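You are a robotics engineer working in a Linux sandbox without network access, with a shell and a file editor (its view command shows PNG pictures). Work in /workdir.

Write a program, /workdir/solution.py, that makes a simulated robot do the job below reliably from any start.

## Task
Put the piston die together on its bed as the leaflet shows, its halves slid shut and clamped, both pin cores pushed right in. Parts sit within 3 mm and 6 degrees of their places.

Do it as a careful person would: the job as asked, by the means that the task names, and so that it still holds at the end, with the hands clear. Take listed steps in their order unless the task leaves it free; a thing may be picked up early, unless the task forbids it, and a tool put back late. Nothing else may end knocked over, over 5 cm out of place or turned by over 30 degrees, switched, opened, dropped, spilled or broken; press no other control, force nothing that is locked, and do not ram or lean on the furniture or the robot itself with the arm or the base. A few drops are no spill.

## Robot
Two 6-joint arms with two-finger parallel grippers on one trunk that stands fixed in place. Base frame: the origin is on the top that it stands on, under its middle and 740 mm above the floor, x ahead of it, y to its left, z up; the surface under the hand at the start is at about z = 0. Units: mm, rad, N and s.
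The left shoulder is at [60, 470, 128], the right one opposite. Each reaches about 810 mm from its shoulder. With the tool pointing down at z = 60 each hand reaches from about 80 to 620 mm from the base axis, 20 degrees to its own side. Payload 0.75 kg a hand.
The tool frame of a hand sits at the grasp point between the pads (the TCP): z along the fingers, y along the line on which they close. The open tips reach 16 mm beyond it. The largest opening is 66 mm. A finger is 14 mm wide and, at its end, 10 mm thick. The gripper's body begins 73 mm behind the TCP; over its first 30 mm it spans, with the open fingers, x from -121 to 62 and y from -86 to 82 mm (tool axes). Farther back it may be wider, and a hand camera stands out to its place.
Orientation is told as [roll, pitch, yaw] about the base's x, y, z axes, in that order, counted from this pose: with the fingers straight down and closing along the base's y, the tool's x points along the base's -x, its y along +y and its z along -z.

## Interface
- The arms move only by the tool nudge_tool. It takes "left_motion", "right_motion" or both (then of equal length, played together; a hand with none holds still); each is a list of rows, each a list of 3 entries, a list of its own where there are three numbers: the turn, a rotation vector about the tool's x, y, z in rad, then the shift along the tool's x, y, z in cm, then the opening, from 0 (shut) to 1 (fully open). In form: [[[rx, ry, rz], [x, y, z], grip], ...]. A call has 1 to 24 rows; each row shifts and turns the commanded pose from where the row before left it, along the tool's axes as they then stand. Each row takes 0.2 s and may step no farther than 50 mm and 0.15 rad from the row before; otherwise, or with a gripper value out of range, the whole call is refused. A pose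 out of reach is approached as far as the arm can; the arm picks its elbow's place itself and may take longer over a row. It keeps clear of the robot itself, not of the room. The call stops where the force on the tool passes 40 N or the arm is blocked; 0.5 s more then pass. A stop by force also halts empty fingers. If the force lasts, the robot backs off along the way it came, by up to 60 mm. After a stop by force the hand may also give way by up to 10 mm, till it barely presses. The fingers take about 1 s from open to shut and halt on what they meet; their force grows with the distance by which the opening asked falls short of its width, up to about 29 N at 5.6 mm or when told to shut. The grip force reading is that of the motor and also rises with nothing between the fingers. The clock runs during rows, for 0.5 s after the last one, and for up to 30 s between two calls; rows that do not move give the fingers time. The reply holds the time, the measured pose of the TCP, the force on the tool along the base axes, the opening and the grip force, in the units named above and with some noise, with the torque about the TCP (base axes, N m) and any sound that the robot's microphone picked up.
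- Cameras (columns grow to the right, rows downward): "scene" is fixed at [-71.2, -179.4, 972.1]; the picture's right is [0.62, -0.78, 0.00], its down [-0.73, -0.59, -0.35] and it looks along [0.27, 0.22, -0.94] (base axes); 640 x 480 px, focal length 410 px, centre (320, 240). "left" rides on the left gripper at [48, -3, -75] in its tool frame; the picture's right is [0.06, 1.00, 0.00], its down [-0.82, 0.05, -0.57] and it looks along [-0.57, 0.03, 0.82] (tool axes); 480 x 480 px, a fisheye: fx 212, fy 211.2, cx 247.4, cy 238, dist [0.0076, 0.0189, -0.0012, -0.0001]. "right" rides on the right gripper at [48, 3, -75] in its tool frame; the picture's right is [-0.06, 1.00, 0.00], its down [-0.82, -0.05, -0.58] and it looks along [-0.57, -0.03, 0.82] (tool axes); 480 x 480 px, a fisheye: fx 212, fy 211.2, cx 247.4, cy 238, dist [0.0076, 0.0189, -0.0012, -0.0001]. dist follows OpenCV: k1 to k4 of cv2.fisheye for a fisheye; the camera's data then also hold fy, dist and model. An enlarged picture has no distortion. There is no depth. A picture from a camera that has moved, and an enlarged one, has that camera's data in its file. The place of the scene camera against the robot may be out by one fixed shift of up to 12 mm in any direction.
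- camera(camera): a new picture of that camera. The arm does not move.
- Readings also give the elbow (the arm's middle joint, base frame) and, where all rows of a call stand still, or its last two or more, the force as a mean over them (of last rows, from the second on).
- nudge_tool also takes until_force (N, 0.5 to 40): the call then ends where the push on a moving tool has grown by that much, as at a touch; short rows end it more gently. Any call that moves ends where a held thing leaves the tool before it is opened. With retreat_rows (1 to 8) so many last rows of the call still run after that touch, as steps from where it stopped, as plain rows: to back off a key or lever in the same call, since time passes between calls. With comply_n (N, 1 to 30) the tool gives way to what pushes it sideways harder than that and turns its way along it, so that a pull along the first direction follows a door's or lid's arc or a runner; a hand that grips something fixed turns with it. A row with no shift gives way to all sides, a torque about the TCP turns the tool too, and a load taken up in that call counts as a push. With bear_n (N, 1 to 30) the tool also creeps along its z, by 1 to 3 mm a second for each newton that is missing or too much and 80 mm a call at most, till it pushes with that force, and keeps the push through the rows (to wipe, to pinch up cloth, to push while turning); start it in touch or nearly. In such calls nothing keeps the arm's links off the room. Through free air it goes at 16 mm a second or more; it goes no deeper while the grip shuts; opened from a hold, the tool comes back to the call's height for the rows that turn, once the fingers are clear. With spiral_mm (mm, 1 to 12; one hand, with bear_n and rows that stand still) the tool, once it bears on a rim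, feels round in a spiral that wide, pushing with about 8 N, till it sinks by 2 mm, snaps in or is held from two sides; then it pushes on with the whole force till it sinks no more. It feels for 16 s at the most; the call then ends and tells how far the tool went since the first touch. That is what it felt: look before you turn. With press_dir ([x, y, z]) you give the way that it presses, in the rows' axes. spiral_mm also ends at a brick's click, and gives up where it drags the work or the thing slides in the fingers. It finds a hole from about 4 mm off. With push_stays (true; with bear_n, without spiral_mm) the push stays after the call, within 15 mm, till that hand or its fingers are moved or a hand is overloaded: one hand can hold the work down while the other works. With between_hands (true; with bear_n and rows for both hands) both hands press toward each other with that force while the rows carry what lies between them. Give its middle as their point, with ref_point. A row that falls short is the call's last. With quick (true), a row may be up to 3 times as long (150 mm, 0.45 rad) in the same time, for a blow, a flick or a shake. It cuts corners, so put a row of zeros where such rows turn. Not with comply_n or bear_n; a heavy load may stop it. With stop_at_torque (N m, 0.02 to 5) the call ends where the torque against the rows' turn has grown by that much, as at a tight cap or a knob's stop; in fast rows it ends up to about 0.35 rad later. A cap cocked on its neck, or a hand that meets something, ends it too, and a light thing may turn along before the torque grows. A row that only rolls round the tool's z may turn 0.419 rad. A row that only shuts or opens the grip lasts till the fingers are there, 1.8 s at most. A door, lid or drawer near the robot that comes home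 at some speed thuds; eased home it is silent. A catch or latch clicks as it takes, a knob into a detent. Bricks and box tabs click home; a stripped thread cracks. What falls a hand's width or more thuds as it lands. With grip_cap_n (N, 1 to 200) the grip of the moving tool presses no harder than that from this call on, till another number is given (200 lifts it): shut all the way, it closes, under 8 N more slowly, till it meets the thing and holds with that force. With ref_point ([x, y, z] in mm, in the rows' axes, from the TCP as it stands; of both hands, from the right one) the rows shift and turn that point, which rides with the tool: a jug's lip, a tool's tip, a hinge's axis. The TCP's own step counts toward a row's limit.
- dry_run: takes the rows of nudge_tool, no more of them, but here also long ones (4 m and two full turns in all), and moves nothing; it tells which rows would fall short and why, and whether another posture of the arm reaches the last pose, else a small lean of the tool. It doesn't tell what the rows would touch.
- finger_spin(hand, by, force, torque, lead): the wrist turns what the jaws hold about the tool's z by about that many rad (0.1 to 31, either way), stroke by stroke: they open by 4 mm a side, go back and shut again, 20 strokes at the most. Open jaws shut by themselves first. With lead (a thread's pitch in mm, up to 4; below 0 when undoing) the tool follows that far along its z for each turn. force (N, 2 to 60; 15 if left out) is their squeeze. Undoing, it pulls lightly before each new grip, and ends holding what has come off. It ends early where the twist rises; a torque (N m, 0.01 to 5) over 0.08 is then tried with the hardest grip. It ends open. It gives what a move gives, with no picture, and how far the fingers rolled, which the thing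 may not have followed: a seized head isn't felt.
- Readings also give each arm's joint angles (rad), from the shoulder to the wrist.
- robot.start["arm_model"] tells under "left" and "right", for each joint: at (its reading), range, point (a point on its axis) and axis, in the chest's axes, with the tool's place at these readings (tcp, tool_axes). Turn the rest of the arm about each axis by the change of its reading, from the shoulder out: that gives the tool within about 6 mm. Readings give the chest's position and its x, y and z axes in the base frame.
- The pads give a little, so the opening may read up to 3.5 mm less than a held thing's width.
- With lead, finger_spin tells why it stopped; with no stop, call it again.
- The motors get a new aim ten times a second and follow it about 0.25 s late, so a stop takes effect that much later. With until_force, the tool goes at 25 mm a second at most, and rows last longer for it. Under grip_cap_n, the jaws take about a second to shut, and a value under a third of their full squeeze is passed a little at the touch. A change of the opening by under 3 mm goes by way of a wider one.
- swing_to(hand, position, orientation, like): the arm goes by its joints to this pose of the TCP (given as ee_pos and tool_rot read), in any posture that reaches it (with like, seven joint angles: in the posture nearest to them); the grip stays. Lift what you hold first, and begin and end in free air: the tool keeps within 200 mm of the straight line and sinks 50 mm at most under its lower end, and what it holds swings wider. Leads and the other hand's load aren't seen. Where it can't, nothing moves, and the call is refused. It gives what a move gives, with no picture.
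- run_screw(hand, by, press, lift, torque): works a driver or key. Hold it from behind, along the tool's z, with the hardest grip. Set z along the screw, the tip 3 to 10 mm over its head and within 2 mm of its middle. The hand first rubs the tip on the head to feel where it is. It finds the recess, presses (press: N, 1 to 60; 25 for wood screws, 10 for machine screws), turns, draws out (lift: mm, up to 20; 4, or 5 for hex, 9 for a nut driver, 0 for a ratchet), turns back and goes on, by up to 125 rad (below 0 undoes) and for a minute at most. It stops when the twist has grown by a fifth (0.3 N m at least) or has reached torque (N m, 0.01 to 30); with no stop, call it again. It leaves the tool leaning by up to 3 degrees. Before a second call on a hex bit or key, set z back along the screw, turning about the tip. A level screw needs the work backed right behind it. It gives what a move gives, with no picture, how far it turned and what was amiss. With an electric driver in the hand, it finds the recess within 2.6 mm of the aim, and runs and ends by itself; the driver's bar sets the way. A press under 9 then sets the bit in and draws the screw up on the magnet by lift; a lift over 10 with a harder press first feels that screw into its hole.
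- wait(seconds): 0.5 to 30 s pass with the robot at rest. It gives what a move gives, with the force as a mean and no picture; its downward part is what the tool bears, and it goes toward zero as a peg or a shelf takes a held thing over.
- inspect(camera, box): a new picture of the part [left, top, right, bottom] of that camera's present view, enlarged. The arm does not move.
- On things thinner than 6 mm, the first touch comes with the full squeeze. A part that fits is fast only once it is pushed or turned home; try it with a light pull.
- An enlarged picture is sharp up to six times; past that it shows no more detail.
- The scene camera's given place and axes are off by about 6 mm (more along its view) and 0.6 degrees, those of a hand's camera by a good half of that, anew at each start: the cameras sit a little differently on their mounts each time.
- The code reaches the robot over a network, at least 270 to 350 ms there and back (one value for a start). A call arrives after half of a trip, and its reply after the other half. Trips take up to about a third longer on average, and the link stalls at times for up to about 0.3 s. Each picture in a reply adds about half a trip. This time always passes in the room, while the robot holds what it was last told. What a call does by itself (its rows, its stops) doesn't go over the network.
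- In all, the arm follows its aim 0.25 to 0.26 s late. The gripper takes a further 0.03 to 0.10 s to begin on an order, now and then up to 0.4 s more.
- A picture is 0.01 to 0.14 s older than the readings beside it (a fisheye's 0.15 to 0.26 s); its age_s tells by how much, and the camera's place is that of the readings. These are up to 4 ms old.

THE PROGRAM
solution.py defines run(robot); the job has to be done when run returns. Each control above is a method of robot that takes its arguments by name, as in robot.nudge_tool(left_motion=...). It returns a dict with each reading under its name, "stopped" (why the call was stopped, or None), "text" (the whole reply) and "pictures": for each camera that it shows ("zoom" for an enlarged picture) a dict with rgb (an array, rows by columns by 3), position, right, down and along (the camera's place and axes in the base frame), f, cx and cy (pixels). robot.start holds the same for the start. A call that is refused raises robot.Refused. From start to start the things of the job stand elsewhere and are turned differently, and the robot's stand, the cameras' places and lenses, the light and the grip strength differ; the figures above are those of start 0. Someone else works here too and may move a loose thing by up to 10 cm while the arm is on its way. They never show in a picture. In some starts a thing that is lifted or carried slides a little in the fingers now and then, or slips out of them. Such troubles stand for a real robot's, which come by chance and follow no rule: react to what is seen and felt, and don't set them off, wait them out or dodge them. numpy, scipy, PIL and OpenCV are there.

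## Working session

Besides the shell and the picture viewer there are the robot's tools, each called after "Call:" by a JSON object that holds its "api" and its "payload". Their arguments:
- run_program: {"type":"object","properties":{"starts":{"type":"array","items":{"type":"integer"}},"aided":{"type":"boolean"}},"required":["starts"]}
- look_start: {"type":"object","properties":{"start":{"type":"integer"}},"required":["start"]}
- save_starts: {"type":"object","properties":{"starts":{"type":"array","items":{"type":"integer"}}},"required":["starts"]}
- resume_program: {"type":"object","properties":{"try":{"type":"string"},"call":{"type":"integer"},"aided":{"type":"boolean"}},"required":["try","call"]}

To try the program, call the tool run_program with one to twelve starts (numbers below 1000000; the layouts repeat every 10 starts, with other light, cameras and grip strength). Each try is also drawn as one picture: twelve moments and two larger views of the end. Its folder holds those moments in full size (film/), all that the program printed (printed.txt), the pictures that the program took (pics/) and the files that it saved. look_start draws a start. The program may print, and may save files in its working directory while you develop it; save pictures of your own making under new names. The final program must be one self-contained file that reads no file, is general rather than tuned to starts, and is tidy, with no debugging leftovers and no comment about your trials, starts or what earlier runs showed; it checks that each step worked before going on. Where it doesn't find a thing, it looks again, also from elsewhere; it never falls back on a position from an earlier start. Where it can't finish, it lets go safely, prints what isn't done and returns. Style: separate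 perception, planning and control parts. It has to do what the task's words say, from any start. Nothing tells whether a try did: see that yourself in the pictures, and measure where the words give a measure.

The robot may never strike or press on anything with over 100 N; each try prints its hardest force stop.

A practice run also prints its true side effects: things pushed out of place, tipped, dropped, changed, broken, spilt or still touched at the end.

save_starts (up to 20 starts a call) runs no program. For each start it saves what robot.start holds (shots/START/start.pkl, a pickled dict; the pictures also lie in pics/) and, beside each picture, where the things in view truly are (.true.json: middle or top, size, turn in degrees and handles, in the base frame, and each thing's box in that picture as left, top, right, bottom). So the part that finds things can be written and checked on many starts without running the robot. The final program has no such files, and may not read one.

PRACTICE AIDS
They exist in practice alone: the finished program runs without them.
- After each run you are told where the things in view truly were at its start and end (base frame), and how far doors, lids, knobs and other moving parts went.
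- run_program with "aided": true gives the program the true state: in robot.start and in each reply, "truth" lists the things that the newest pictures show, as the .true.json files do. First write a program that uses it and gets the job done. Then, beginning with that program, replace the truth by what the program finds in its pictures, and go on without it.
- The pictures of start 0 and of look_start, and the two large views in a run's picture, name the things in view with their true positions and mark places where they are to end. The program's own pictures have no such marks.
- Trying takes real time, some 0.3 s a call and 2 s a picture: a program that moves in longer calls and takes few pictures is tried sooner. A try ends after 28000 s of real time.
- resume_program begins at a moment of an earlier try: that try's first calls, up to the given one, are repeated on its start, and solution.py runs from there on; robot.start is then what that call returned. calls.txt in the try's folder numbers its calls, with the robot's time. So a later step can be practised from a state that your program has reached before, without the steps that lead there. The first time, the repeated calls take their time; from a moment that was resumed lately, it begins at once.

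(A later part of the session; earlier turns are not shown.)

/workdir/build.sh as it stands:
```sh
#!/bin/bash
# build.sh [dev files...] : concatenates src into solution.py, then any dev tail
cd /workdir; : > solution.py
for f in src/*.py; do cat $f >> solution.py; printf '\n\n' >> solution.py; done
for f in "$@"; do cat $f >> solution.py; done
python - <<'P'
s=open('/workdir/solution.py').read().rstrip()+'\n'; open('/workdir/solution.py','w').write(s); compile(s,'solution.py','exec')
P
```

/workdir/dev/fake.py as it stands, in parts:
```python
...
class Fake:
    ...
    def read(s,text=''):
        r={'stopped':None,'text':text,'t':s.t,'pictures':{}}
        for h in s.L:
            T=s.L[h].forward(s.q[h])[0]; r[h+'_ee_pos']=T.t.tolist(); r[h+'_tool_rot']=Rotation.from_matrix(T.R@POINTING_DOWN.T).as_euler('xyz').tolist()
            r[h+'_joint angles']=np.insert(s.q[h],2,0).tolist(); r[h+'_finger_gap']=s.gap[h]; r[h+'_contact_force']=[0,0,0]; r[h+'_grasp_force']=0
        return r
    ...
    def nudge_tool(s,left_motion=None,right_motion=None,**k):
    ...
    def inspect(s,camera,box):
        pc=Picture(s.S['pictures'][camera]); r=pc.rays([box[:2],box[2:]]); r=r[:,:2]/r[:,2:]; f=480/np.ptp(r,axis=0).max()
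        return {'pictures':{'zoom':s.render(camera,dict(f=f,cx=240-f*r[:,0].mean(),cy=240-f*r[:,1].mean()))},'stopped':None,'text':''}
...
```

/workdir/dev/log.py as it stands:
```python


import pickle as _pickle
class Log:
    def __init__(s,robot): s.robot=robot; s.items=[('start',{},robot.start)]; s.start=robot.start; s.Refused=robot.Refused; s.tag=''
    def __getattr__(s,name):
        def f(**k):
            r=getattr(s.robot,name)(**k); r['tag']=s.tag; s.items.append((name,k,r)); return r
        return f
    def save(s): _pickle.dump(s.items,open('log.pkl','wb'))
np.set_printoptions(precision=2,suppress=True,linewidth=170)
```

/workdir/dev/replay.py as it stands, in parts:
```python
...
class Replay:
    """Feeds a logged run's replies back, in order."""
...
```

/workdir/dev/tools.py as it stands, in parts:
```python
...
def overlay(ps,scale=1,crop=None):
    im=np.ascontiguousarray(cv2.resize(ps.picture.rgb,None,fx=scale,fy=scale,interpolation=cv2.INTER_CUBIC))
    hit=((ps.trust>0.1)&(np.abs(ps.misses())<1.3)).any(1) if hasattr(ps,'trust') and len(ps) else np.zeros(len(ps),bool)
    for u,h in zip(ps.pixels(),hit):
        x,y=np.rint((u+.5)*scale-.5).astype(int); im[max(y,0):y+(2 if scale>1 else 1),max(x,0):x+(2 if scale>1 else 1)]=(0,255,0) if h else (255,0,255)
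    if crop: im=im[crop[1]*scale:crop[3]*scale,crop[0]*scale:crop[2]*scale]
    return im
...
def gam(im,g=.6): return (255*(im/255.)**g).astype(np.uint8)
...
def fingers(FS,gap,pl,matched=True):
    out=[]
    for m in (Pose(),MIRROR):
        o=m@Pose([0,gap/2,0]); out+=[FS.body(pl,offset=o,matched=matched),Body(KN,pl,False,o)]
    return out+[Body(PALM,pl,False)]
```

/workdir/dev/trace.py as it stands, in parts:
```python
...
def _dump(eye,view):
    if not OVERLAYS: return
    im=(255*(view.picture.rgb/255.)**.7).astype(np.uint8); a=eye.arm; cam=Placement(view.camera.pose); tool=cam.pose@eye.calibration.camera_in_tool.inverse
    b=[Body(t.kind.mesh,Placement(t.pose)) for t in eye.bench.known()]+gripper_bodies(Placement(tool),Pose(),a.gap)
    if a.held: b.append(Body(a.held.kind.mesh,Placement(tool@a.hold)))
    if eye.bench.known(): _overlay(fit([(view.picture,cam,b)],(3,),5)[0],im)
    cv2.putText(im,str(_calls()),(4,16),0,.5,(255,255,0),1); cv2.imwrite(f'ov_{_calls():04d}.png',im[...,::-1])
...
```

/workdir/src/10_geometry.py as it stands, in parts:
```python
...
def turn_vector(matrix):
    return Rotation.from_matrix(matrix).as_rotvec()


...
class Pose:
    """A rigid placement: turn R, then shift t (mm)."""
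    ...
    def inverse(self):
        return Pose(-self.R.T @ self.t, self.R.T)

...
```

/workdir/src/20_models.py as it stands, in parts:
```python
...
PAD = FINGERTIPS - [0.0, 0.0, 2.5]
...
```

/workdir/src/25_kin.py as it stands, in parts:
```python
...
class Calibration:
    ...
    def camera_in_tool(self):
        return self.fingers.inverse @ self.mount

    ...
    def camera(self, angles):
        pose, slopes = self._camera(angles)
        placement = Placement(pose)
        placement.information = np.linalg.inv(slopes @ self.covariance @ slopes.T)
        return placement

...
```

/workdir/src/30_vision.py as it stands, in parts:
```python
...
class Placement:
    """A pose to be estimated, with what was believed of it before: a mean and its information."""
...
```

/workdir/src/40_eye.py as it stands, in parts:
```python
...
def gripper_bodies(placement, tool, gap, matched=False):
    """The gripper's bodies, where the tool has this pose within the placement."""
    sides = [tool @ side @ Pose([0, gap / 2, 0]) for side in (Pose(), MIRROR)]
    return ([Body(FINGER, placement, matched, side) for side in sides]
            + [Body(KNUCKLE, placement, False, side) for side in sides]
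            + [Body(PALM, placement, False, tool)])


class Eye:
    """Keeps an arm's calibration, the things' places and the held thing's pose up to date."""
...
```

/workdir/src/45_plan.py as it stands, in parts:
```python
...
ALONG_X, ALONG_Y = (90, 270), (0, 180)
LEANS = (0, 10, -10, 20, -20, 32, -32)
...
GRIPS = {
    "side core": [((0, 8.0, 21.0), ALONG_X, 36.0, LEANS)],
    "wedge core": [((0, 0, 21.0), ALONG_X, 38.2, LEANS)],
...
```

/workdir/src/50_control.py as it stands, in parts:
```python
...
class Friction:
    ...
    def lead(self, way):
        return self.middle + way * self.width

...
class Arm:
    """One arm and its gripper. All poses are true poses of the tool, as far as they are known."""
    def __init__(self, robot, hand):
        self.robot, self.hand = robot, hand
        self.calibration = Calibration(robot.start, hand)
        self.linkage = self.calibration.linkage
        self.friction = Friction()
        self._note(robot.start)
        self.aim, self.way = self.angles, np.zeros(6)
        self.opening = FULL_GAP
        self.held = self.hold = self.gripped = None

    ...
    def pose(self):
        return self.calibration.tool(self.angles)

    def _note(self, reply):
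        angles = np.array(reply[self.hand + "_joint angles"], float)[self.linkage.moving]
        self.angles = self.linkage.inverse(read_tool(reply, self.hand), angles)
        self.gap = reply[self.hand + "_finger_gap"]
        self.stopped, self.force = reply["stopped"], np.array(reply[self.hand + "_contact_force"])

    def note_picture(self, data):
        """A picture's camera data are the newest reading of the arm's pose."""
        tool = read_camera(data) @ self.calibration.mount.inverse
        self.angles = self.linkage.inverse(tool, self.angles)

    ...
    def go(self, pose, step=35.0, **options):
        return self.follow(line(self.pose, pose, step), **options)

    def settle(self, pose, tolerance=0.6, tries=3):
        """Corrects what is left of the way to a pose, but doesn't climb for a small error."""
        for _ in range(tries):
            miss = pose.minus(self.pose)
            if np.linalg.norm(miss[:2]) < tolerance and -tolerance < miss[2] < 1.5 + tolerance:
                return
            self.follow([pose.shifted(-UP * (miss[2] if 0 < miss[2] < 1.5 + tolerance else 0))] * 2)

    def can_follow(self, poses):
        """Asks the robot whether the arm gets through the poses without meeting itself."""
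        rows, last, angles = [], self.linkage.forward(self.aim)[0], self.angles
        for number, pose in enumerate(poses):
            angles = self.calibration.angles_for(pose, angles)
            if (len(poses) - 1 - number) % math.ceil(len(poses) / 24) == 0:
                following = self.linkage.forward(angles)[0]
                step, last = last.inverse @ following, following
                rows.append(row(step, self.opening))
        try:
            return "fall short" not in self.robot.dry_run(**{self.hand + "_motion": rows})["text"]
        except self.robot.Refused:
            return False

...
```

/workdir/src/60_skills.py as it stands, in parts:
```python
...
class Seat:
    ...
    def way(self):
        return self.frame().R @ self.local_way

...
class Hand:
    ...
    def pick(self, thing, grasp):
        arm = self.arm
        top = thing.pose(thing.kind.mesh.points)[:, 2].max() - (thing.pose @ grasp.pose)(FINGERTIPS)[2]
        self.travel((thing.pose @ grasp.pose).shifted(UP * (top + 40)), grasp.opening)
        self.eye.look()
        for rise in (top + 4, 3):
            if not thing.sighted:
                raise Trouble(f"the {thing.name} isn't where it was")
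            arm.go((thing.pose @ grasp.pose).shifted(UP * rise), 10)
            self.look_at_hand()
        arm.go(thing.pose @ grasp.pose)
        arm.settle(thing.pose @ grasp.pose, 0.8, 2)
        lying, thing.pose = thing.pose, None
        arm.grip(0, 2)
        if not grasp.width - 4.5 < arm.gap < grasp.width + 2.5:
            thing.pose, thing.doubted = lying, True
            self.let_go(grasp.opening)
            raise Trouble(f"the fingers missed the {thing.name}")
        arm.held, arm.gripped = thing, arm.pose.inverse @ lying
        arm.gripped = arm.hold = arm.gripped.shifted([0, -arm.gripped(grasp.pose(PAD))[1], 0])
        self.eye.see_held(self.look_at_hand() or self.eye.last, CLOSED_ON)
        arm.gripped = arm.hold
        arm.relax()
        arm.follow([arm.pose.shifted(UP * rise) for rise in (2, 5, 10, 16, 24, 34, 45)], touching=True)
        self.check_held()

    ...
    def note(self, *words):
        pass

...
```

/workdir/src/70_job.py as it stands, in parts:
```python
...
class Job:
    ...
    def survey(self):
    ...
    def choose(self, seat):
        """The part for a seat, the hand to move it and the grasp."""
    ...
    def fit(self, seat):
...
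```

```bash
cd /workdir && echo "STOP=3" > dev/opts.py && ./build.sh dev/log.py dev/trace.py && cat dev/tools.py dev/truth.py dev/replay.py dev/env.py && ls runs | tail -3
```

```text
import sys,glob,inspect as _i
sys.path.insert(0,'/workdir/tmp')
from lg import pics,loadpic,mont
np.set_printoptions(precision=2,suppress=True,linewidth=170)
def campose(d):
    R=np.array([d['right'],d['down'],d['along']]).T; u,_,v=np.linalg.svd(R); return Pose(d['position'],u@v)
def overlay(ps,scale=1,crop=None):
    im=np.ascontiguousarray(cv2.resize(ps.picture.rgb,None,fx=scale,fy=scale,interpolation=cv2.INTER_CUBIC))
    hit=((ps.trust>0.1)&(np.abs(ps.misses())<1.3)).any(1) if hasattr(ps,'trust') and len(ps) else np.zeros(len(ps),bool)
    for u,h in zip(ps.pixels(),hit):
        x,y=np.rint((u+.5)*scale-.5).astype(int); im[max(y,0):y+(2 if scale>1 else 1),max(x,0):x+(2 if scale>1 else 1)]=(0,255,0) if h else (255,0,255)
    if crop: im=im[crop[1]*scale:crop[3]*scale,crop[0]*scale:crop[2]*scale]
    return im
def aim(picture,camera,bodies,reach):
    ps=EdgePoints(picture,camera,bodies); sh=best_shift(ps,reach); c=ps.pixels().mean(0)
    a,b=picture.rays([c,c+sh]); camera.pose=Pose(camera.pose.t,camera.pose.R@turn(np.cross(b,a))); return sh
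class Shape:
    def __init__(s,fn,free=None,fixed=(),**kw):
        s.fn=fn; s.p={k:float(v.default) for k,v in _i.signature(fn).parameters.items()}; s.p.update(kw); s.p0=dict(s.p)
        s.free=[k for k in (free if free is not None else s.p) if k not in fixed]; s.users=[]; s.build()
    def build(s):
        s.mesh=Mesh(s.fn(**s.p))
        for b in s.users: b.mesh=s.mesh
    def body(s,pl,**k): b=Body(s.mesh,pl,**k); s.users.append(b); return b
def shapefit(views,shapes,reaches=(6,4,3,3),spacing=4,sig=2.0):
    for reach in reaches:
        sets=[EdgePoints(*v,spacing) for v in views]; sets=[p for p in sets if len(p)]
        for p in sets: p.search(reach)
        D={}
        for s in shapes:
            for k in s.free:
                m=Mesh(s.fn(**{**s.p,k:s.p[k]+.002}))
                D[s,k]=(m.points-s.mesh.points)/.002 if m.points.shape==s.mesh.points.shape else print('topology',k) or s.mesh.points*0
        keys=list(D); delta=np.zeros(len(keys)); dl=[]
        for p in sets:
            d=np.zeros((len(keys),len(p),3))
            for j,(s,k) in enumerate(keys):
                for n,b in enumerate(p.bodies):
                    if b in s.users:
                        o=p.owner==n; e=s.mesh.edges[p.edge[o]]; f=p.fraction[o][:,None]; d[j,o]=D[s,k][e[:,0]]*(1-f)+D[s,k][e[:,1]]*f
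            dl.append(d)
        for blur in np.geomspace(reach/2,max(.8,reach/8),5):
            terms=[(p.slopes(),*p.pull(blur)) for p in sets]
            free=list({pl:None for sl,_,_ in terms for pl in sl}); n=6*len(free); N=n+len(keys); A=np.zeros((N,N)); v=np.zeros(N)
            for p,d,(sl,w,way) in zip(sets,dl,terms):
                J=np.zeros((len(p),N))
                for pl,b in sl.items(): i=free.index(pl)*6; J[:,i:i+6]=b
                seen=p.in_camera(); here=p.picture.project(seen)
                g=np.stack([((p.picture.project(seen+.01*a)-here)*p.normal).sum(1) for a in np.eye(3)],1)*100@p.camera.pose.R.T
                for m in np.unique(p.owner): g[p.owner==m]=g[p.owner==m]@p.bodies[m].pose.R
                J[:,n:]=(d*g).sum(2).T; w=w/max(blur,1)**2
                A+=J.T@(J*w[:,None]); v+=J.T@(w*way)
            for i,pl in enumerate(free): A[6*i:6*i+6,6*i:6*i+6]+=pl.information; v[6*i:6*i+6]+=pl.information@pl.prior.minus(pl.pose)
            for j,(s,k) in enumerate(keys): A[n+j,n+j]+=sig**-2; v[n+j]+=(s.p0[k]-s.p[k]-delta[j])/sig**2
            C=np.linalg.inv(A); st=C@v
            for i,pl in enumerate(free): pl.pose=pl.pose.stepped(st[6*i:6*i+6])
            delta+=st[n:]
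            for p,d in zip(sets,dl): p.local=p.local+np.einsum('j,jnk->nk',st[n:],d)
        for j,(s,k) in enumerate(keys): s.p[k]+=delta[j]
        for s in shapes: s.build()
    sd=np.sqrt(np.diag(C))[n:]
    for s in shapes: print(s.fn.__name__,', '.join(f'{k}={s.p[k]:.2f}'+('?' if sd[j]>.25 else '') for j,(t,k) in enumerate(keys) if t is s))
    return sets
def mosaic(run,scale=5):
    Z=pics(run,'zoom','mosaic'); S=[p for p in pics(run,'scene')][-1]
    im=cv2.resize(S['rgb'],None,fx=scale,fy=scale,interpolation=cv2.INTER_CUBIC)
    for z in Z:
        x0=int(round(S['cx']*scale-z['cx'])); y0=int(round(S['cy']*scale-z['cy'])); im[y0:y0+480,x0:x0+640]=z['rgb']
    d=dict(S); d.update(rgb=im,f=Z[0]['f'],cx=S['cx']*scale,cy=S['cy']*scale); return d
def crop(d,P,half,cam=None,out=480):
    pc=Picture({**d,'rgb':d['rgb'][:8,:8]}); cam=cam or campose(d); q=cam.inverse(np.array([P],float)); u=pc.project(q)[0]; h=half*d['f']/q[0,2]
    s=out/(2*h); M=np.array([[s,0,-s*(u[0]-h)],[0,s,-s*(u[1]-h)]]); return cv2.warpAffine(d['rgb'],M,(out,out),flags=cv2.INTER_CUBIC)
def gam(im,g=.6): return (255*(im/255.)**g).astype(np.uint8)
def tool(s,h): return Pose(s[h+'_ee_pos'],Rotation.from_euler('xyz',s[h+'_tool_rot']).as_matrix()@np.diag([-1.,1,-1]))
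def fingers(FS,gap,pl,matched=True):
    out=[]
    for m in (Pose(),MIRROR):
        o=m@Pose([0,gap/2,0]); out+=[FS.body(pl,offset=o,matched=matched),Body(KN,pl,False,o)]
    return out+[Body(PALM,pl,False)]
import json,pickle
MESH={k:Mesh(v) for k,v in SHAPES.items()}
def true_poses(start,T=None):
    T=T or json.load(open(f'/workdir/shots/{start%10}/pics/000_scene.true.json'))['things']; dy=T[2]['centre'][1]-320; out=[]
    out.append(('bed',placed(210,dy)))
    for n,p in (('core rack',placed(275,320+dy)),('pin rack',placed(170,286+dy)),('pin rack',placed(170,-286+dy,0,180)),('dowel rack',placed(230,-385+dy))):
        out.append((n,p)); out+=[(k,p@s) for k,s in SEATS[n]]
    for t in T:
        n=t['name']; x,y,z=t['centre']; yaw=t['yaw']+90
        if n=='left die half': out.append(('left half',placed(x,y,0,yaw)@Pose([12,-22,0])))
        elif n=='right die half': out.append(('right half',placed(x,y,0,yaw)@Pose([12,22,0])))
        elif n=='die clamp': out.append(('clamp',placed(x,y,0,yaw)))
        elif n=='crown die': out.append((n,placed(x,y,0,yaw)@Pose([-5,0,0])))
        elif n in SHAPES and n not in('side core','wedge core','pin core','dowel'): out.append((n,placed(x,y,0,yaw)))
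    return out
def grip_bodies(gap,pl,off=Pose(),matched=False):
    out=[]
    for m in (Pose(),MIRROR):
        o=off@m@Pose([0,gap/2,0]); out+=[Body(FINGER,pl,matched,o),Body(KNUCKLE,pl,False,o)]
    return out+[Body(PALM,pl,False,off)]
import pickle
class Replay:
    """Feeds a logged run's replies back, in order."""
    class Refused(Exception): pass
    def __init__(s,run): s.items=pickle.load(open(f'/workdir/runs/{run}/log.pkl','rb')); s.start=s.items[0][2]; s.i=0; s.tag=''
    def __getattr__(s,name):
        def f(**k):
            s.i+=1
            if s.i>=len(s.items): raise EOFError('end of log')
            n,kk,r=s.items[s.i]
            if n!=name: raise EOFError(f'call {s.i}: asked {name}, logged {n}')
            return r
        return f
    def seek(s,name,**k):
        "skip to just before the next call of that name"
        while s.items[s.i+1][0]!=name: s.i+=1
    def save(s): pass
import glob
for f in sorted(glob.glob('/workdir/src/*.py'))+['/workdir/dev/tools.py']: exec(compile(open(f).read(),f,'exec'))
011_start9
012_start9
013_start9
```

Call:
{"api": "run_program", "payload": {"starts": [9]}}

```text
start 9: the program ran to its end; ended at 93 s after 28 calls; force stops 0; side effects: none; picture: runs/014_start9/film.png
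truly, at the start (base frame, mm): side core middle [275.0, 371.0, 28.0], turned 90.0 degrees; side core middle [275.0, 269.0, 28.0], turned -90.0 degrees; wedge core middle [275.0, 320.0, 28.0], turned -90.0 degrees; left die half middle [181.0, 186.0, 24.0], turned -81.0 degrees; die clamp middle [11.0, 130.0, 17.0], turned -71.0 degrees; pin core middle [170.0, 286.0, 15.0], turned 0.0 degrees; dowel middle [206.0, -385.0, 19.0], turned -90.0 degrees; right die half middle [211.0, -169.0, 24.0], turned -81.0 degrees; die clamp middle [89.0, 276.0, 17.0], turned -67.0 degrees; pin core middle [170.0, -286.0, 15.0], turned 180.0 degrees; dowel middle [254.0, -385.0, 19.0], turned -90.0 degrees; ring insert middle [14.0, 276.0, 5.0], turned -119.0 degrees; crown die middle [316.0, -291.0, 12.0], turned -115.0 degrees; feeder sleeve middle [70.0, -37.0, 18.0], turned -101.0 degrees; foam filter middle [75.0, -228.0, 9.0], turned -90.0 degrees; pouring cup middle [11.0, -238.0, 20.0], turned -77.0 degrees
truly, at the end (base frame, mm): side core middle [275.0, 371.0, 28.0], turned 90.0 degrees; side core middle [275.0, 269.0, 28.0], turned -90.0 degrees; wedge core middle [275.0, 320.0, 28.0], turned -90.0 degrees; left die half middle [181.0, 186.0, 24.0], turned -81.0 degrees; die clamp middle [11.0, 130.0, 17.0], turned -71.0 degrees; pin core middle [170.0, 286.0, 15.0], turned 0.0 degrees; dowel middle [206.0, -385.0, 19.0], turned -90.0 degrees; right die half middle [211.0, -169.0, 24.0], turned -81.0 degrees; die clamp middle [89.0, 276.0, 17.0], turned -67.0 degrees; pin core middle [170.0, -286.0, 15.0], turned 180.0 degrees; dowel middle [254.0, -385.0, 19.0], turned -90.0 degrees; ring insert middle [14.0, 276.0, 5.0], turned -119.0 degrees; crown die middle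 [316.0, -291.0, 12.0], turned -115.0 degrees; feeder sleeve middle [70.0, -37.0, 18.0], turned -101.0 degrees; foam filter middle [75.0, -228.0, 9.0], turned -90.0 degrees; pouring cup middle [11.0, -238.0, 20.0], turned -77.0 degrees
survey: [] [205.72  -1.56  -0.  ] 2.0751285533485007
== 0 right side core at call 14
  [15] grasp left 2.91 [-0.03  1.   -0.  ] [-0.04  1.    0.  ]
Traceback (most recent call last):
  File "solution.py", line 1914, in run
    print(f'== {n} {seat.label} at call {_calls()}'); robot.tag=seat.label; job.fit(seat)
                                                                            ~~~~~~~^^^^^^
  File "solution.py", line 1835, in fit
    hand.pick(thing, grasp)
    ~~~~~~~~~^^^^^^^^^^^^^^
  File "solution.py", line 1664, in pick
    raise Trouble(f"the fingers missed the {thing.name}")
<run_path>.Trouble: the fingers missed the side core
```

```bash
cd /workdir && ls runs/014_start9 runs/014_start9/pics; cat runs/014_start9/calls.txt | cut -c1-200 | tail -16; cat > tmp/m.py <<'E'
import sys,cv2,numpy as np,glob
def mont(files,out,cols=3,size=480):
    ims=[cv2.resize(cv2.imread(f),(size,size),interpolation=cv2.INTER_AREA) for f in files]
    while len(ims)%cols: ims.append(ims[0]*0)
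    cv2.imwrite(out,np.vstack([np.hstack(ims[i:i+cols]) for i in range(0,len(ims),cols)]))
if __name__=='__main__':
    run=glob.glob(f'/workdir/runs/{int(sys.argv[1]):03d}_*')[0]; a,b=int(sys.argv[2]),int(sys.argv[3])
    fs=[f for f in sorted(glob.glob(run+'/ov_*.png')) if a<=int(f[-8:-4])<=b]; print([f[-8:-4] for f in fs])
    n=len(fs); mont(fs,'/workdir/tmp/m.png',cols=min(n,3) if n<=6 else 4,size=480 if n<=6 else 400)
E
python tmp/m.py 14 15 30
cat > tmp/c.py <<'E'
import sys,glob,pickle,numpy as np
np.set_printoptions(precision=1,suppress=True,linewidth=200)
run=glob.glob(f'/workdir/runs/{int(sys.argv[1]):03d}_*')[0]; a,b=int(sys.argv[2]),int(sys.argv[3])
L=pickle.load(open(run+'/log.pkl','rb')); base=L[0][1].get('base',0)
for i,(n,k,r) in enumerate(L):
    if a<=i+base<=b and n=='nudge_tool':
        h='left' if 'left_motion' in k else 'right'; m=k[h+'_motion']
        print(i+base,f"t{r['t']:.0f}",h[0],len(m),f'g{m[-1][2]*66:.0f}',{x:y for x,y in k.items() if 'motion' not in x} or '',np.array(r[h+'_ee_pos']),'F',np.array(r[h+'_contact_force']),'gap',r[h+'_finger_gap'],r[h+'_grasp_force'],r['stopped'] or '',r.get('sound') or '', r['text'][:int(sys.argv[4])] if len(sys.argv)>4 else '')
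    elif a<=i+base<=b and len(sys.argv)>4: print(i+base,n)
E
python tmp/c.py 14 15 30
```

```text
runs/014_start9:
calls.txt
ck0.pkl
film
film.png
log.pkl
ov_0003.png
ov_0005.png
ov_0007.png
ov_0010.png
ov_0012.png
ov_0014.png
ov_0017.png
ov_0019.png
ov_0021.png
pics
printed.txt
solution.py

runs/014_start9/pics:
000_left.json
000_left.png
000_right.json
000_right.png
000_scene.json
000_scene.png
004_right.json
004_right.png
007_right.json
007_right.png
010_right.json
010_right.png
014_left.json
014_left.png
017_left.json
017_left.png
020_left.json
020_left.png
024_left.json
024_left.png
027_zoom.json
027_zoom.png
029_zoom.json
029_zoom.png
13 43.1 s nudge_tool
14 43.5 s camera
15 74.1 s dry_run
16 77.2 s nudge_tool
17 77.6 s camera
18 80.1 s nudge_tool
19 80.5 s inspect
20 82.2 s nudge_tool
21 82.6 s inspect
22 84.0 s nudge_tool
23 85.3 s nudge_tool
24 86.7 s nudge_tool
25 88.5 s nudge_tool
26 89.6 s nudge_tool
27 91.5 s nudge_tool
28 93.2 s nudge_tool
['0017', '0019', '0021']
16 t77 l 11 g50  [274.1 265.  105.4] F [-1.4  2.2 -0.3] gap 49.9 0.0   
18 t80 l 4 g50  [276.6 267.8  70.8] F [ 0.4 -0.7  2.3] gap 49.9 0.0   
20 t82 l 2 g50  [274.6 265.6  56. ] F [0.2 0.4 2.2] gap 49.9 0.0   
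22 t84 l 1 g50  [274.6 265.7  53.3] F [0.6 1.2 1.7] gap 49.9 0.0   
23 t85 l 2 g50  [276.  268.5  52.6] F [-2.4  2.6  0.1] gap 49.9 0.0   
24 t87 l 2 g50  [275.6 266.1  55.5] F [ 2.6 -2.7 -0.5] gap 49.9 0.1   
25 t88 l 2 g0  [273.6 259.4  57.5] F [ 1.  -6.5 -1.1] gap 0.0 24.0   
26 t90 l 1 g0  [272.5 259.1  57.3] F [-1.5 -0.6 -0.6] gap 0.0 24.0   
27 t92 l 2 g50  [272.5 258.7  57.6] F [-0.5  0.   0. ] gap 49.7 0.1   
28 t93 l 4 g50  [272.9 258.9  86.3] F [ 0.4 -0.1 -3.3] gap 49.7 0.0   
```

View /workdir/tmp/m.png

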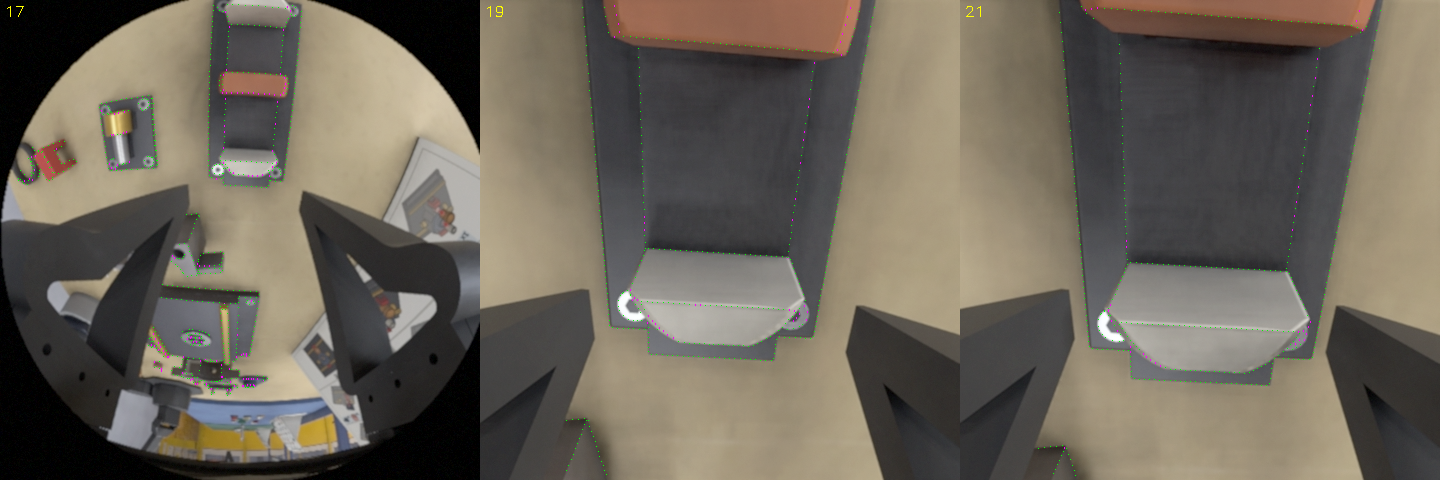

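```bash
cd /workdir && cat > tmp/r1.py <<'E'
exec(open('/workdir/dev/env.py').read()); exec(open('/workdir/dev/replay.py').read())
R=Replay('014_start9'); job=Job(R); job.survey()
seat=job.seats[0]; thing,hand,grasp=job.choose(seat)
old=Arm._send
def snd(s,aims,**k):
    r=old(s,aims,**k); global P
    P=thing.pose or P
    rel=P.inverse@s.pose; print(R.i,rel(PAD),rel.R[:,0],rel.R[:,2],s.gap); return r
Arm._send=snd
print(hand.calibration.fingers.t, np.degrees(turn_vector(hand.calibration.fingers.R)))
try: hand.pick(thing,grasp)
except Trouble as e: print(e)
E
OMP_NUM_THREADS=1 python tmp/r1.py; ls runs/014_start9/film
```

```text
[ 7.69 -1.89 -6.34] [0.36 0.16 0.07]
16 [-0.45  9.56 74.14] [ 0.   -1.   -0.01] [ 0.01  0.01 -1.  ] 49.9
18 [-1.14  7.24 38.67] [-0. -1.  0.] [-0. -0. -1.] 49.9
20 [ 0.84  9.03 23.81] [-0. -1. -0.] [ 0.  0. -1.] 49.9
22 [ 0.77  9.13 21.32] [-0. -1. -0.] [-0.  0. -1.] 49.9
23 [-0.62  6.21 20.63] [-0.   -1.    0.01] [ 0.   -0.01 -1.  ] 49.9
24 [-0.28  8.68 23.55] [ 0.   -1.   -0.01] [-0.01  0.01 -1.  ] 49.9
25 [ 1.61 15.49 25.69] [-0.01 -1.   -0.03] [-0.01  0.03 -1.  ] 0.0
26 [ 2.75 15.82 25.5 ] [-0.01 -1.   -0.03] [-0.01  0.03 -1.  ] 0.0
27 [ 2.72 16.19 25.82] [-0.01 -1.   -0.03] [-0.01  0.03 -1.  ] 49.7
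28 [ 2.5  14.94 54.6 ] [-0.01 -1.   -0.03] [-0.01  0.03 -1.  ] 49.7
the fingers missed the side core
00_0s.png
01_8s.png
02_14s.png
03_20s.png
04_26s.png
05_38s.png
06_43s.png
07_74s.png
08_80s.png
09_86s.png
10_92s.png
11_93s.png
```

```bash
cd /workdir && sed -i 's/+gripper_bodies(Placement(tool),Pose(),a.gap)$/+gripper_bodies(Placement(tool),Pose(),a.gap,True)/' dev/trace.py && cat > tmp/r2.py <<'E'
exec(open('/workdir/dev/env.py').read()); exec(open('/workdir/dev/replay.py').read())
R=Replay('014_start9'); job=Job(R); job.survey()
seat=job.seats[0]; thing,hand,grasp=job.choose(seat)
ims=[]
_look=Eye.look
def lk(self,focus=None):
    v=_look(self,focus); a=self.arm; cam=Placement(v.camera.pose); tool=cam.pose@self.calibration.camera_in_tool.inverse
    b=gripper_bodies(Placement(tool),Pose(),a.gap,True)
    ps=fit([(v.picture,cam,b)],(3,),3)[0]; ps.picture.rgb=gam(ps.picture.rgb); ims.append(overlay(ps,1)); return v
Eye.look=lk
try: hand.pick(thing,grasp)
except Trouble as e: print(e)
cv2.imwrite('tmp/m.png',np.hstack(ims)[...,::-1])
for h in job.hands: print(h.calibration.fingers.t,h.calibration.mount.t)
E
OMP_NUM_THREADS=1 python tmp/r2.py
```

```text
the fingers missed the side core
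[-1.27  3.57  3.3 ] [ 47.36   3.42 -74.49]
[ 7.69 -1.89 -6.34] [ 48.69  -3.27 -73.42]
```

View /workdir/tmp/m.png

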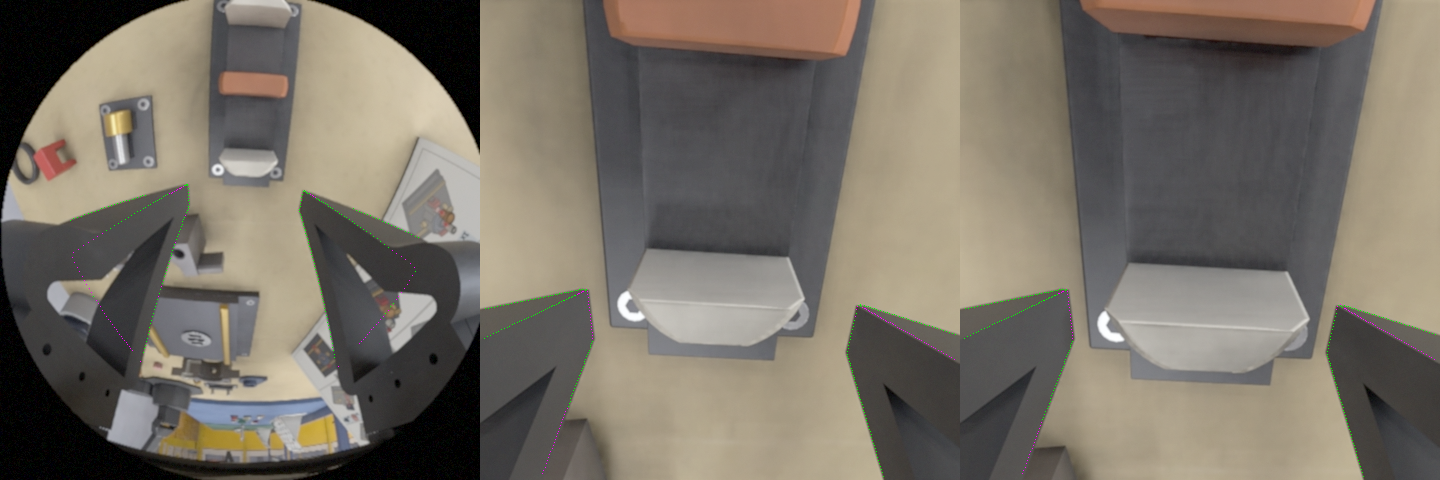

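```bash
cd /workdir && cp solution.py tmp/sol_main.py && cat > solution.py <<'E'
import numpy as np, cv2
def run(robot):
    ims=[]
    def snap():
        ims.append(robot.inspect(camera='left',box=[170,120,330,280])['pictures']['zoom']['rgb'])
    snap()
    for g in (42,37,33,28,20,10,0):
        r=robot.nudge_tool(left_motion=[[[0,0,0],[0,0,0],g/66]]*3)
        print(g,r['left_ee_pos'],r['left_tool_rot'],r['left_contact_force'],r['left_finger_gap'],r['left_grasp_force']); snap()
    ims=[cv2.resize((255*(i/255.)**.6).astype(np.uint8),(400,400)) for i in ims]
    cv2.imwrite('m.png',np.vstack([np.hstack(ims[:4]),np.hstack(ims[4:])])[...,::-1])
E
```

```text
(no output)
```

Call:
{"api": "resume_program", "payload": {"try": "014_start9", "call": 24}}

```text
start 9: the program ran to its end; ended at 102 s after 15 calls; force stops 0; side effects: die side is still touched; picture: runs/015_start9/film.png
truly, at the start (base frame, mm): side core middle [275.0, 371.0, 28.0], turned 90.0 degrees; side core middle [275.0, 269.0, 28.0], turned -90.0 degrees; wedge core middle [275.0, 320.0, 28.0], turned -90.0 degrees; left die half middle [181.0, 186.0, 24.0], turned -81.0 degrees; die clamp middle [11.0, 130.0, 17.0], turned -71.0 degrees; pin core middle [170.0, 286.0, 15.0], turned 0.0 degrees; dowel middle [206.0, -385.0, 19.0], turned -90.0 degrees; right die half middle [211.0, -169.0, 24.0], turned -81.0 degrees; die clamp middle [89.0, 276.0, 17.0], turned -67.0 degrees; pin core middle [170.0, -286.0, 15.0], turned 180.0 degrees; dowel middle [254.0, -385.0, 19.0], turned -90.0 degrees; ring insert middle [14.0, 276.0, 5.0], turned -119.0 degrees; crown die middle [316.0, -291.0, 12.0], turned -115.0 degrees; feeder sleeve middle [70.0, -37.0, 18.0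], turned -101.0 degrees; foam filter middle [75.0, -228.0, 9.0], turned -90.0 degrees; pouring cup middle [11.0, -238.0, 20.0], turned -77.0 degrees
truly, at the end (base frame, mm): side core middle [275.0, 371.0, 28.0], turned 90.0 degrees; side core middle [274.0, 270.0, 28.0], turned -90.0 degrees; wedge core middle [275.0, 320.0, 28.0], turned -90.0 degrees; left die half middle [181.0, 186.0, 24.0], turned -81.0 degrees; die clamp middle [11.0, 130.0, 17.0], turned -71.0 degrees; pin core middle [170.0, 286.0, 15.0], turned 0.0 degrees; dowel middle [206.0, -385.0, 19.0], turned -90.0 degrees; right die half middle [211.0, -169.0, 24.0], turned -81.0 degrees; die clamp middle [89.0, 276.0, 17.0], turned -67.0 degrees; pin core middle [170.0, -286.0, 15.0], turned 180.0 degrees; dowel middle [254.0, -385.0, 19.0], turned -90.0 degrees; ring insert middle [14.0, 276.0, 5.0], turned -119.0 degrees; crown die middle [316.0, -291.0, 12.0], turned -115.0 degrees; feeder sleeve middle [70.0, -37.0, 18.0], turned -101.0 degrees; foam filter middle [75.0, -228.0, 9.0], turned -90.0 degrees; pouring cup middle [11.0, -238.0, 20.0], turned -77.0 degrees
42 [275.3, 266.2, 55.4] [0.01, 0.025, -1.553] [2.6, -2.6, -0.4] 41.9 0.1
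37 [275.1, 266.0, 55.2] [0.01, 0.025, -1.551] [2.1, -1.3, -1.4] 37.2 0.1
33 [274.8, 265.9, 55.3] [0.01, 0.025, -1.551] [1.7, -1.0, 0.2] 34.6 9.3
28 [274.1, 262.5, 56.2] [0.014, 0.014, -1.559] [-0.1, 0.2, -0.6] 25.8 1.1
20 [274.1, 260.6, 56.9] [0.016, 0.009, -1.564] [0.3, -2.4, 0.3] 20.6 2.0
10 [273.5, 258.9, 57.0] [0.016, 0.005, -1.564] [0.3, -2.1, 0.3] 10.6 0.1
0 [273.4, 259.0, 57.0] [0.016, 0.005, -1.564] [0.1, -2.3, 0.9] 0.0 26.0
```

View /workdir/runs/015_start9/m.png

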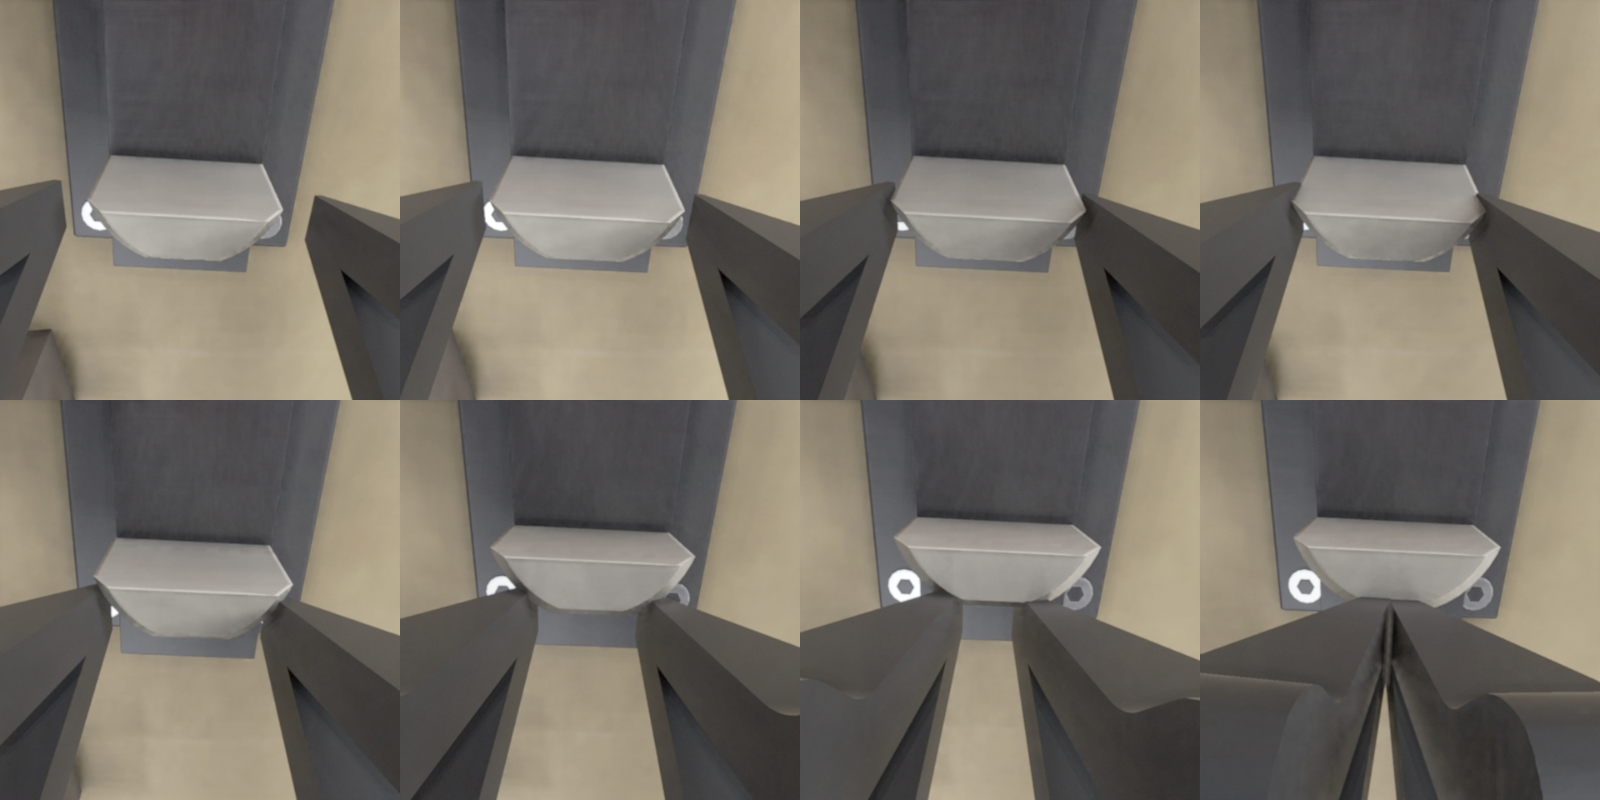

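```bash
cd /workdir && cat > tmp/r1.py <<'E'
exec(open('/workdir/dev/env.py').read()); exec(open('/workdir/dev/replay.py').read())
np.set_printoptions(precision=1,suppress=True,linewidth=170)
old=Arm._send
def snd(s,aims,**k):
    b=s.angles; lead=s.friction.lead(s.way); r=old(s,aims,**k)
    print(R.i,s.hand[0],'moved',(s.angles-b)*1e3,'way',s.way.astype(int),'\n      lag',(s.aim-s.angles)*1e3,'mid',s.friction.middle*1e3,'w',s.friction.width*1e3); return r
Arm._send=snd
R=Replay('014_start9'); job=Job(R); job.survey()
seat=job.seats[0]; thing,hand,grasp=job.choose(seat)
try: hand.pick(thing,grasp)
except Trouble as e: print(e)
E
OMP_NUM_THREADS=1 python tmp/r1.py
```

```text
1 l moved [ -816.1 -1225.4  1626.      6.8  -427.1  -811.3] way [-1 -1  1 -1  1 -1] 
      lag [ 17.1   1.5  -4.1 -16.1  10.8  18.2] mid [0. 0. 0. 0. 0. 0.] w [ 2.3 14.   8.   3.5  4.5  2.7]
2 r moved [ 625.2  149.1  -18.7   -2.6 -126.8  285.3] way [ 1  1 -1  1 -1  1] 
      lag [ 2.4 -2.6 -0.9  7.1 -7.9 -3.2] mid [0. 0. 0. 0. 0. 0.] w [ 2.3 14.   8.   3.5  4.5  2.7]
4 r moved [-466.4 -111.   162.4   31.6  -86.7 -470.1] way [-1 -1  1  1 -1 -1] 
      lag [ -8.  -15.    6.4  11.1  -5.3 -11.8] mid [  0.1 -16.1   7.    3.6  -3.4  -5.9] w [ 2.3 13.5  7.9  3.5  4.5  2.7]
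6 r moved [ 724.4 -111.9  164.5  -10.5  -27.4 -337.4] way [ 1  1 -1 -1 -1 -1] 
      lag [ -6.1   1.1  -8.4  13.6  -2.8 -13.8] mid [-5.7 -2.5 -1.3  7.6 -0.8 -9. ] w [ 2.3 12.5  7.7  3.5  4.5  2.7]
8 r moved [-1068.2  -261.5   102.7    27.8   138.4   321.1] way [-1  1 -1  1  1  1] 
      lag [-1.9  6.4 -7.5  0.7  4.4  2.7] mid [ -8.4 -11.   -0.7  17.1   1.7 -11.1] w [ 2.3 12.1  7.7  3.5  4.5  2.7]
9 l moved [ 821.2  497.9 -454.5  -25.4  -19.5  478.6] way [ 1  1 -1 -1  1  1] 
      lag [  1.3  16.5 -14.6  -1.9   6.3  -1.7] mid [ 19.4  15.4 -12.1 -12.6   6.3  20.9] w [ 2.3 13.9  8.   3.5  4.5  2.7]
11 l moved [-486.4  -95.4  150.3   21.2  -82.  -506.9] way [-1  1  1  1 -1 -1] 
      lag [ 6.1 13.8 -2.6 -9.8  5.5  5.2] mid [-1.   2.9 -6.7  1.6  1.8 -4.4] w [ 2.3 13.6  7.9  3.5  4.5  2.7]
13 l moved [ 770.9 -142.4  175.3  -30.7  -33.4 -255.5] way [ 1  1 -1 -1 -1 -1] 
      lag [ -1.8  16.9 -19.2   6.    2.8 -10.1] mid [  8.3   0.3 -10.4 -13.2   9.9   7.8] w [ 2.3 13.6  7.8  3.4  4.4  2.6]
16 l moved [-652.4   95.7  187.2   38.  -276.8 -829.7] way [-1  1 -1  1 -1 -1] 
      lag [  3.6  11.8 -12.9  -7.3   0.    7.5] mid [ -4.1   3.3 -11.3   9.3   7.2  -7.4] w [ 2.2 13.6  7.9  3.4  4.4  2.6]
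18 l moved [  -3.9   55.6   70.3  -21.  -126.4   13.3] way [-1  1  1 -1 -1  1] 
      lag [  6.6  13.4   3.6 -10.8  -0.5  13.9] mid [  5.8  -1.8  -5.1 -10.6   4.5  10.1] w [ 2.2 13.6  7.9  3.3  4.4  2.6]
20 l moved [ 13.5  46.4   3.6 -13.7 -18.8  12.9] way [ 1  1  1 -1 -1  1] 
      lag [  7.7  12.7   3.5 -13.4   0.7  14.1] mid [ 8.7 -0.3 -4.5 -7.8  4.  11.2] w [ 2.2 13.6  8.   3.1  4.4  2.7]
22 l moved [ -3.8   3.1   6.9  -0.2 -11.3  -4. ] way [-1  1  1 -1 -1 -1] 
      lag [  1.4  15.    2.1 -15.8   3.3   9.3] mid [ 6.3 -0.8 -4.5 -9.9  5.  11.4] w [ 1.9 13.6  8.   3.1  4.4  2.7]
23 l moved [-4.7  4.2 -2.  -9.5  6.9 -1.3] way [-1  1 -1 -1  1 -1] 
      lag [  3.9  12.5 -12.8  -8.3   7.   10.6] mid [  4.4   0.7  -5.5 -11.8   6.9  11.8] w [ 2.3 13.6  8.   3.1  4.4  2.6]
24 l moved [  2.8 -12.9   3.5   6.8  -8.9   6.8] way [ 1 -1  1  1 -1  1] 
      lag [ 6.7 -2.4  0.4 -4.2  4.6  9.6] mid [ 5.5 -0.6 -5.1 -7.2  4.5 11.8] w [ 2.2 13.6  7.7  3.1  2.9  2.6]
25 l moved [13.7 -3.4 -4.1 12.7 -7.4 -3.5] way [ 1 -1  1  1 -1  1] 
      lag [ -6.9   1.1   4.5 -16.9  12.   13.1] mid [ 4.9  5.4 -6.4 -7.3  6.3  8.2] w [2.1 8.  7.3 3.1 2.4 2.1]
26 l moved [ 0.5  0.4  0.3  5.3  2.  -4.6] way [0 0 0 0 0 0] 
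      lag [  4.4   5.1  -6.8 -12.5   4.2  12.8] mid [ 4.9  5.4 -6.4 -7.3  6.3  8.2] w [2.1 8.  7.3 3.1 2.4 2.1]
27 l moved [ 2.4 -0.2 -1.  -2.6  0.5  1.8] way [0 0 0 0 0 0] 
      lag [ 2.1  5.3 -5.8 -9.9  3.7 11. ] mid [ 4.9  5.4 -6.4 -7.3  6.3  8.2] w [2.1 8.  7.3 3.1 2.4 2.1]
28 l moved [ -1.  -52.5 -51.    0.2 105.7  -3.4] way [ 0 -1 -1  0  1 -1] 
      lag [  3.   -6.3 -14.  -10.1  10.5   8.6] mid [ 4.9  5.4 -6.4 -7.3  6.3  8.2] w [2.1 8.  7.3 3.1 2.4 2.1]
the fingers missed the side core
```

```bash
cd /workdir && python - <<'E'
import re
def sub(f,a,b):
    s=open(f).read(); assert a in s,(f,a); open(f,'w').write(s.replace(a,b,1))
sub('src/45_plan.py','((0, 8.0, 21.0), ALONG_X, 36.0, LEANS)','((0, 12.1, 22.5), ALONG_Y, 10.8, LEANS)')
sub('src/60_skills.py','''        for rise in (top + 4, 3):''','''        for rise in (top + 6, 4):''')
sub('src/60_skills.py','''        arm.go(thing.pose @ grasp.pose)
        arm.settle(thing.pose @ grasp.pose, 0.8, 2)
''','''        arm.go(thing.pose @ grasp.pose, 2)
        self.note("at grasp", (thing.pose @ grasp.pose).inverse(arm.pose(PAD)) - PAD)
''')
s=open('src/50_control.py').read()
a=s.index('    def settle('); b=s.index('    def can_follow')
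s=s[:a]+s[b:]
s=s.replace('''        self.aim, self.way = self.angles, np.zeros(6)
''','''        self.aim, self.way = self.angles, np.zeros(6)
        self.take_over(robot.start)
''')
s=s.replace('''    def note_picture(''','''    def take_over(self, reply):
        """Makes the pose that was read the commanded one, from which all rows count."""
        self.aim = self.angles
        self._note(self.robot.swing_to(
            hand=self.hand, position=list(reply[self.hand + "_ee_pos"]),
            orientation=list(reply[self.hand + "_tool_rot"]), like=list(reply[self.hand + "_joint angles"])))

    def note_picture(''')
open('src/50_control.py','w').write(s)
E
cat > tmp/sub.py <<'E'
def sub(f,a,b,n=1):
    f='/workdir/'+f; s=open(f).read(); assert a in s,(f,a); open(f,'w').write(s.replace(a,b,n))
def cut(f,a,b,new):
    f='/workdir/'+f; s=open(f).read(); i=s.index(a); j=s.index(b,i) if b else len(s); open(f,'w').write(s[:i]+new+s[j:])
E
./build.sh dev/log.py dev/trace.py
```

```text
(no output)
```

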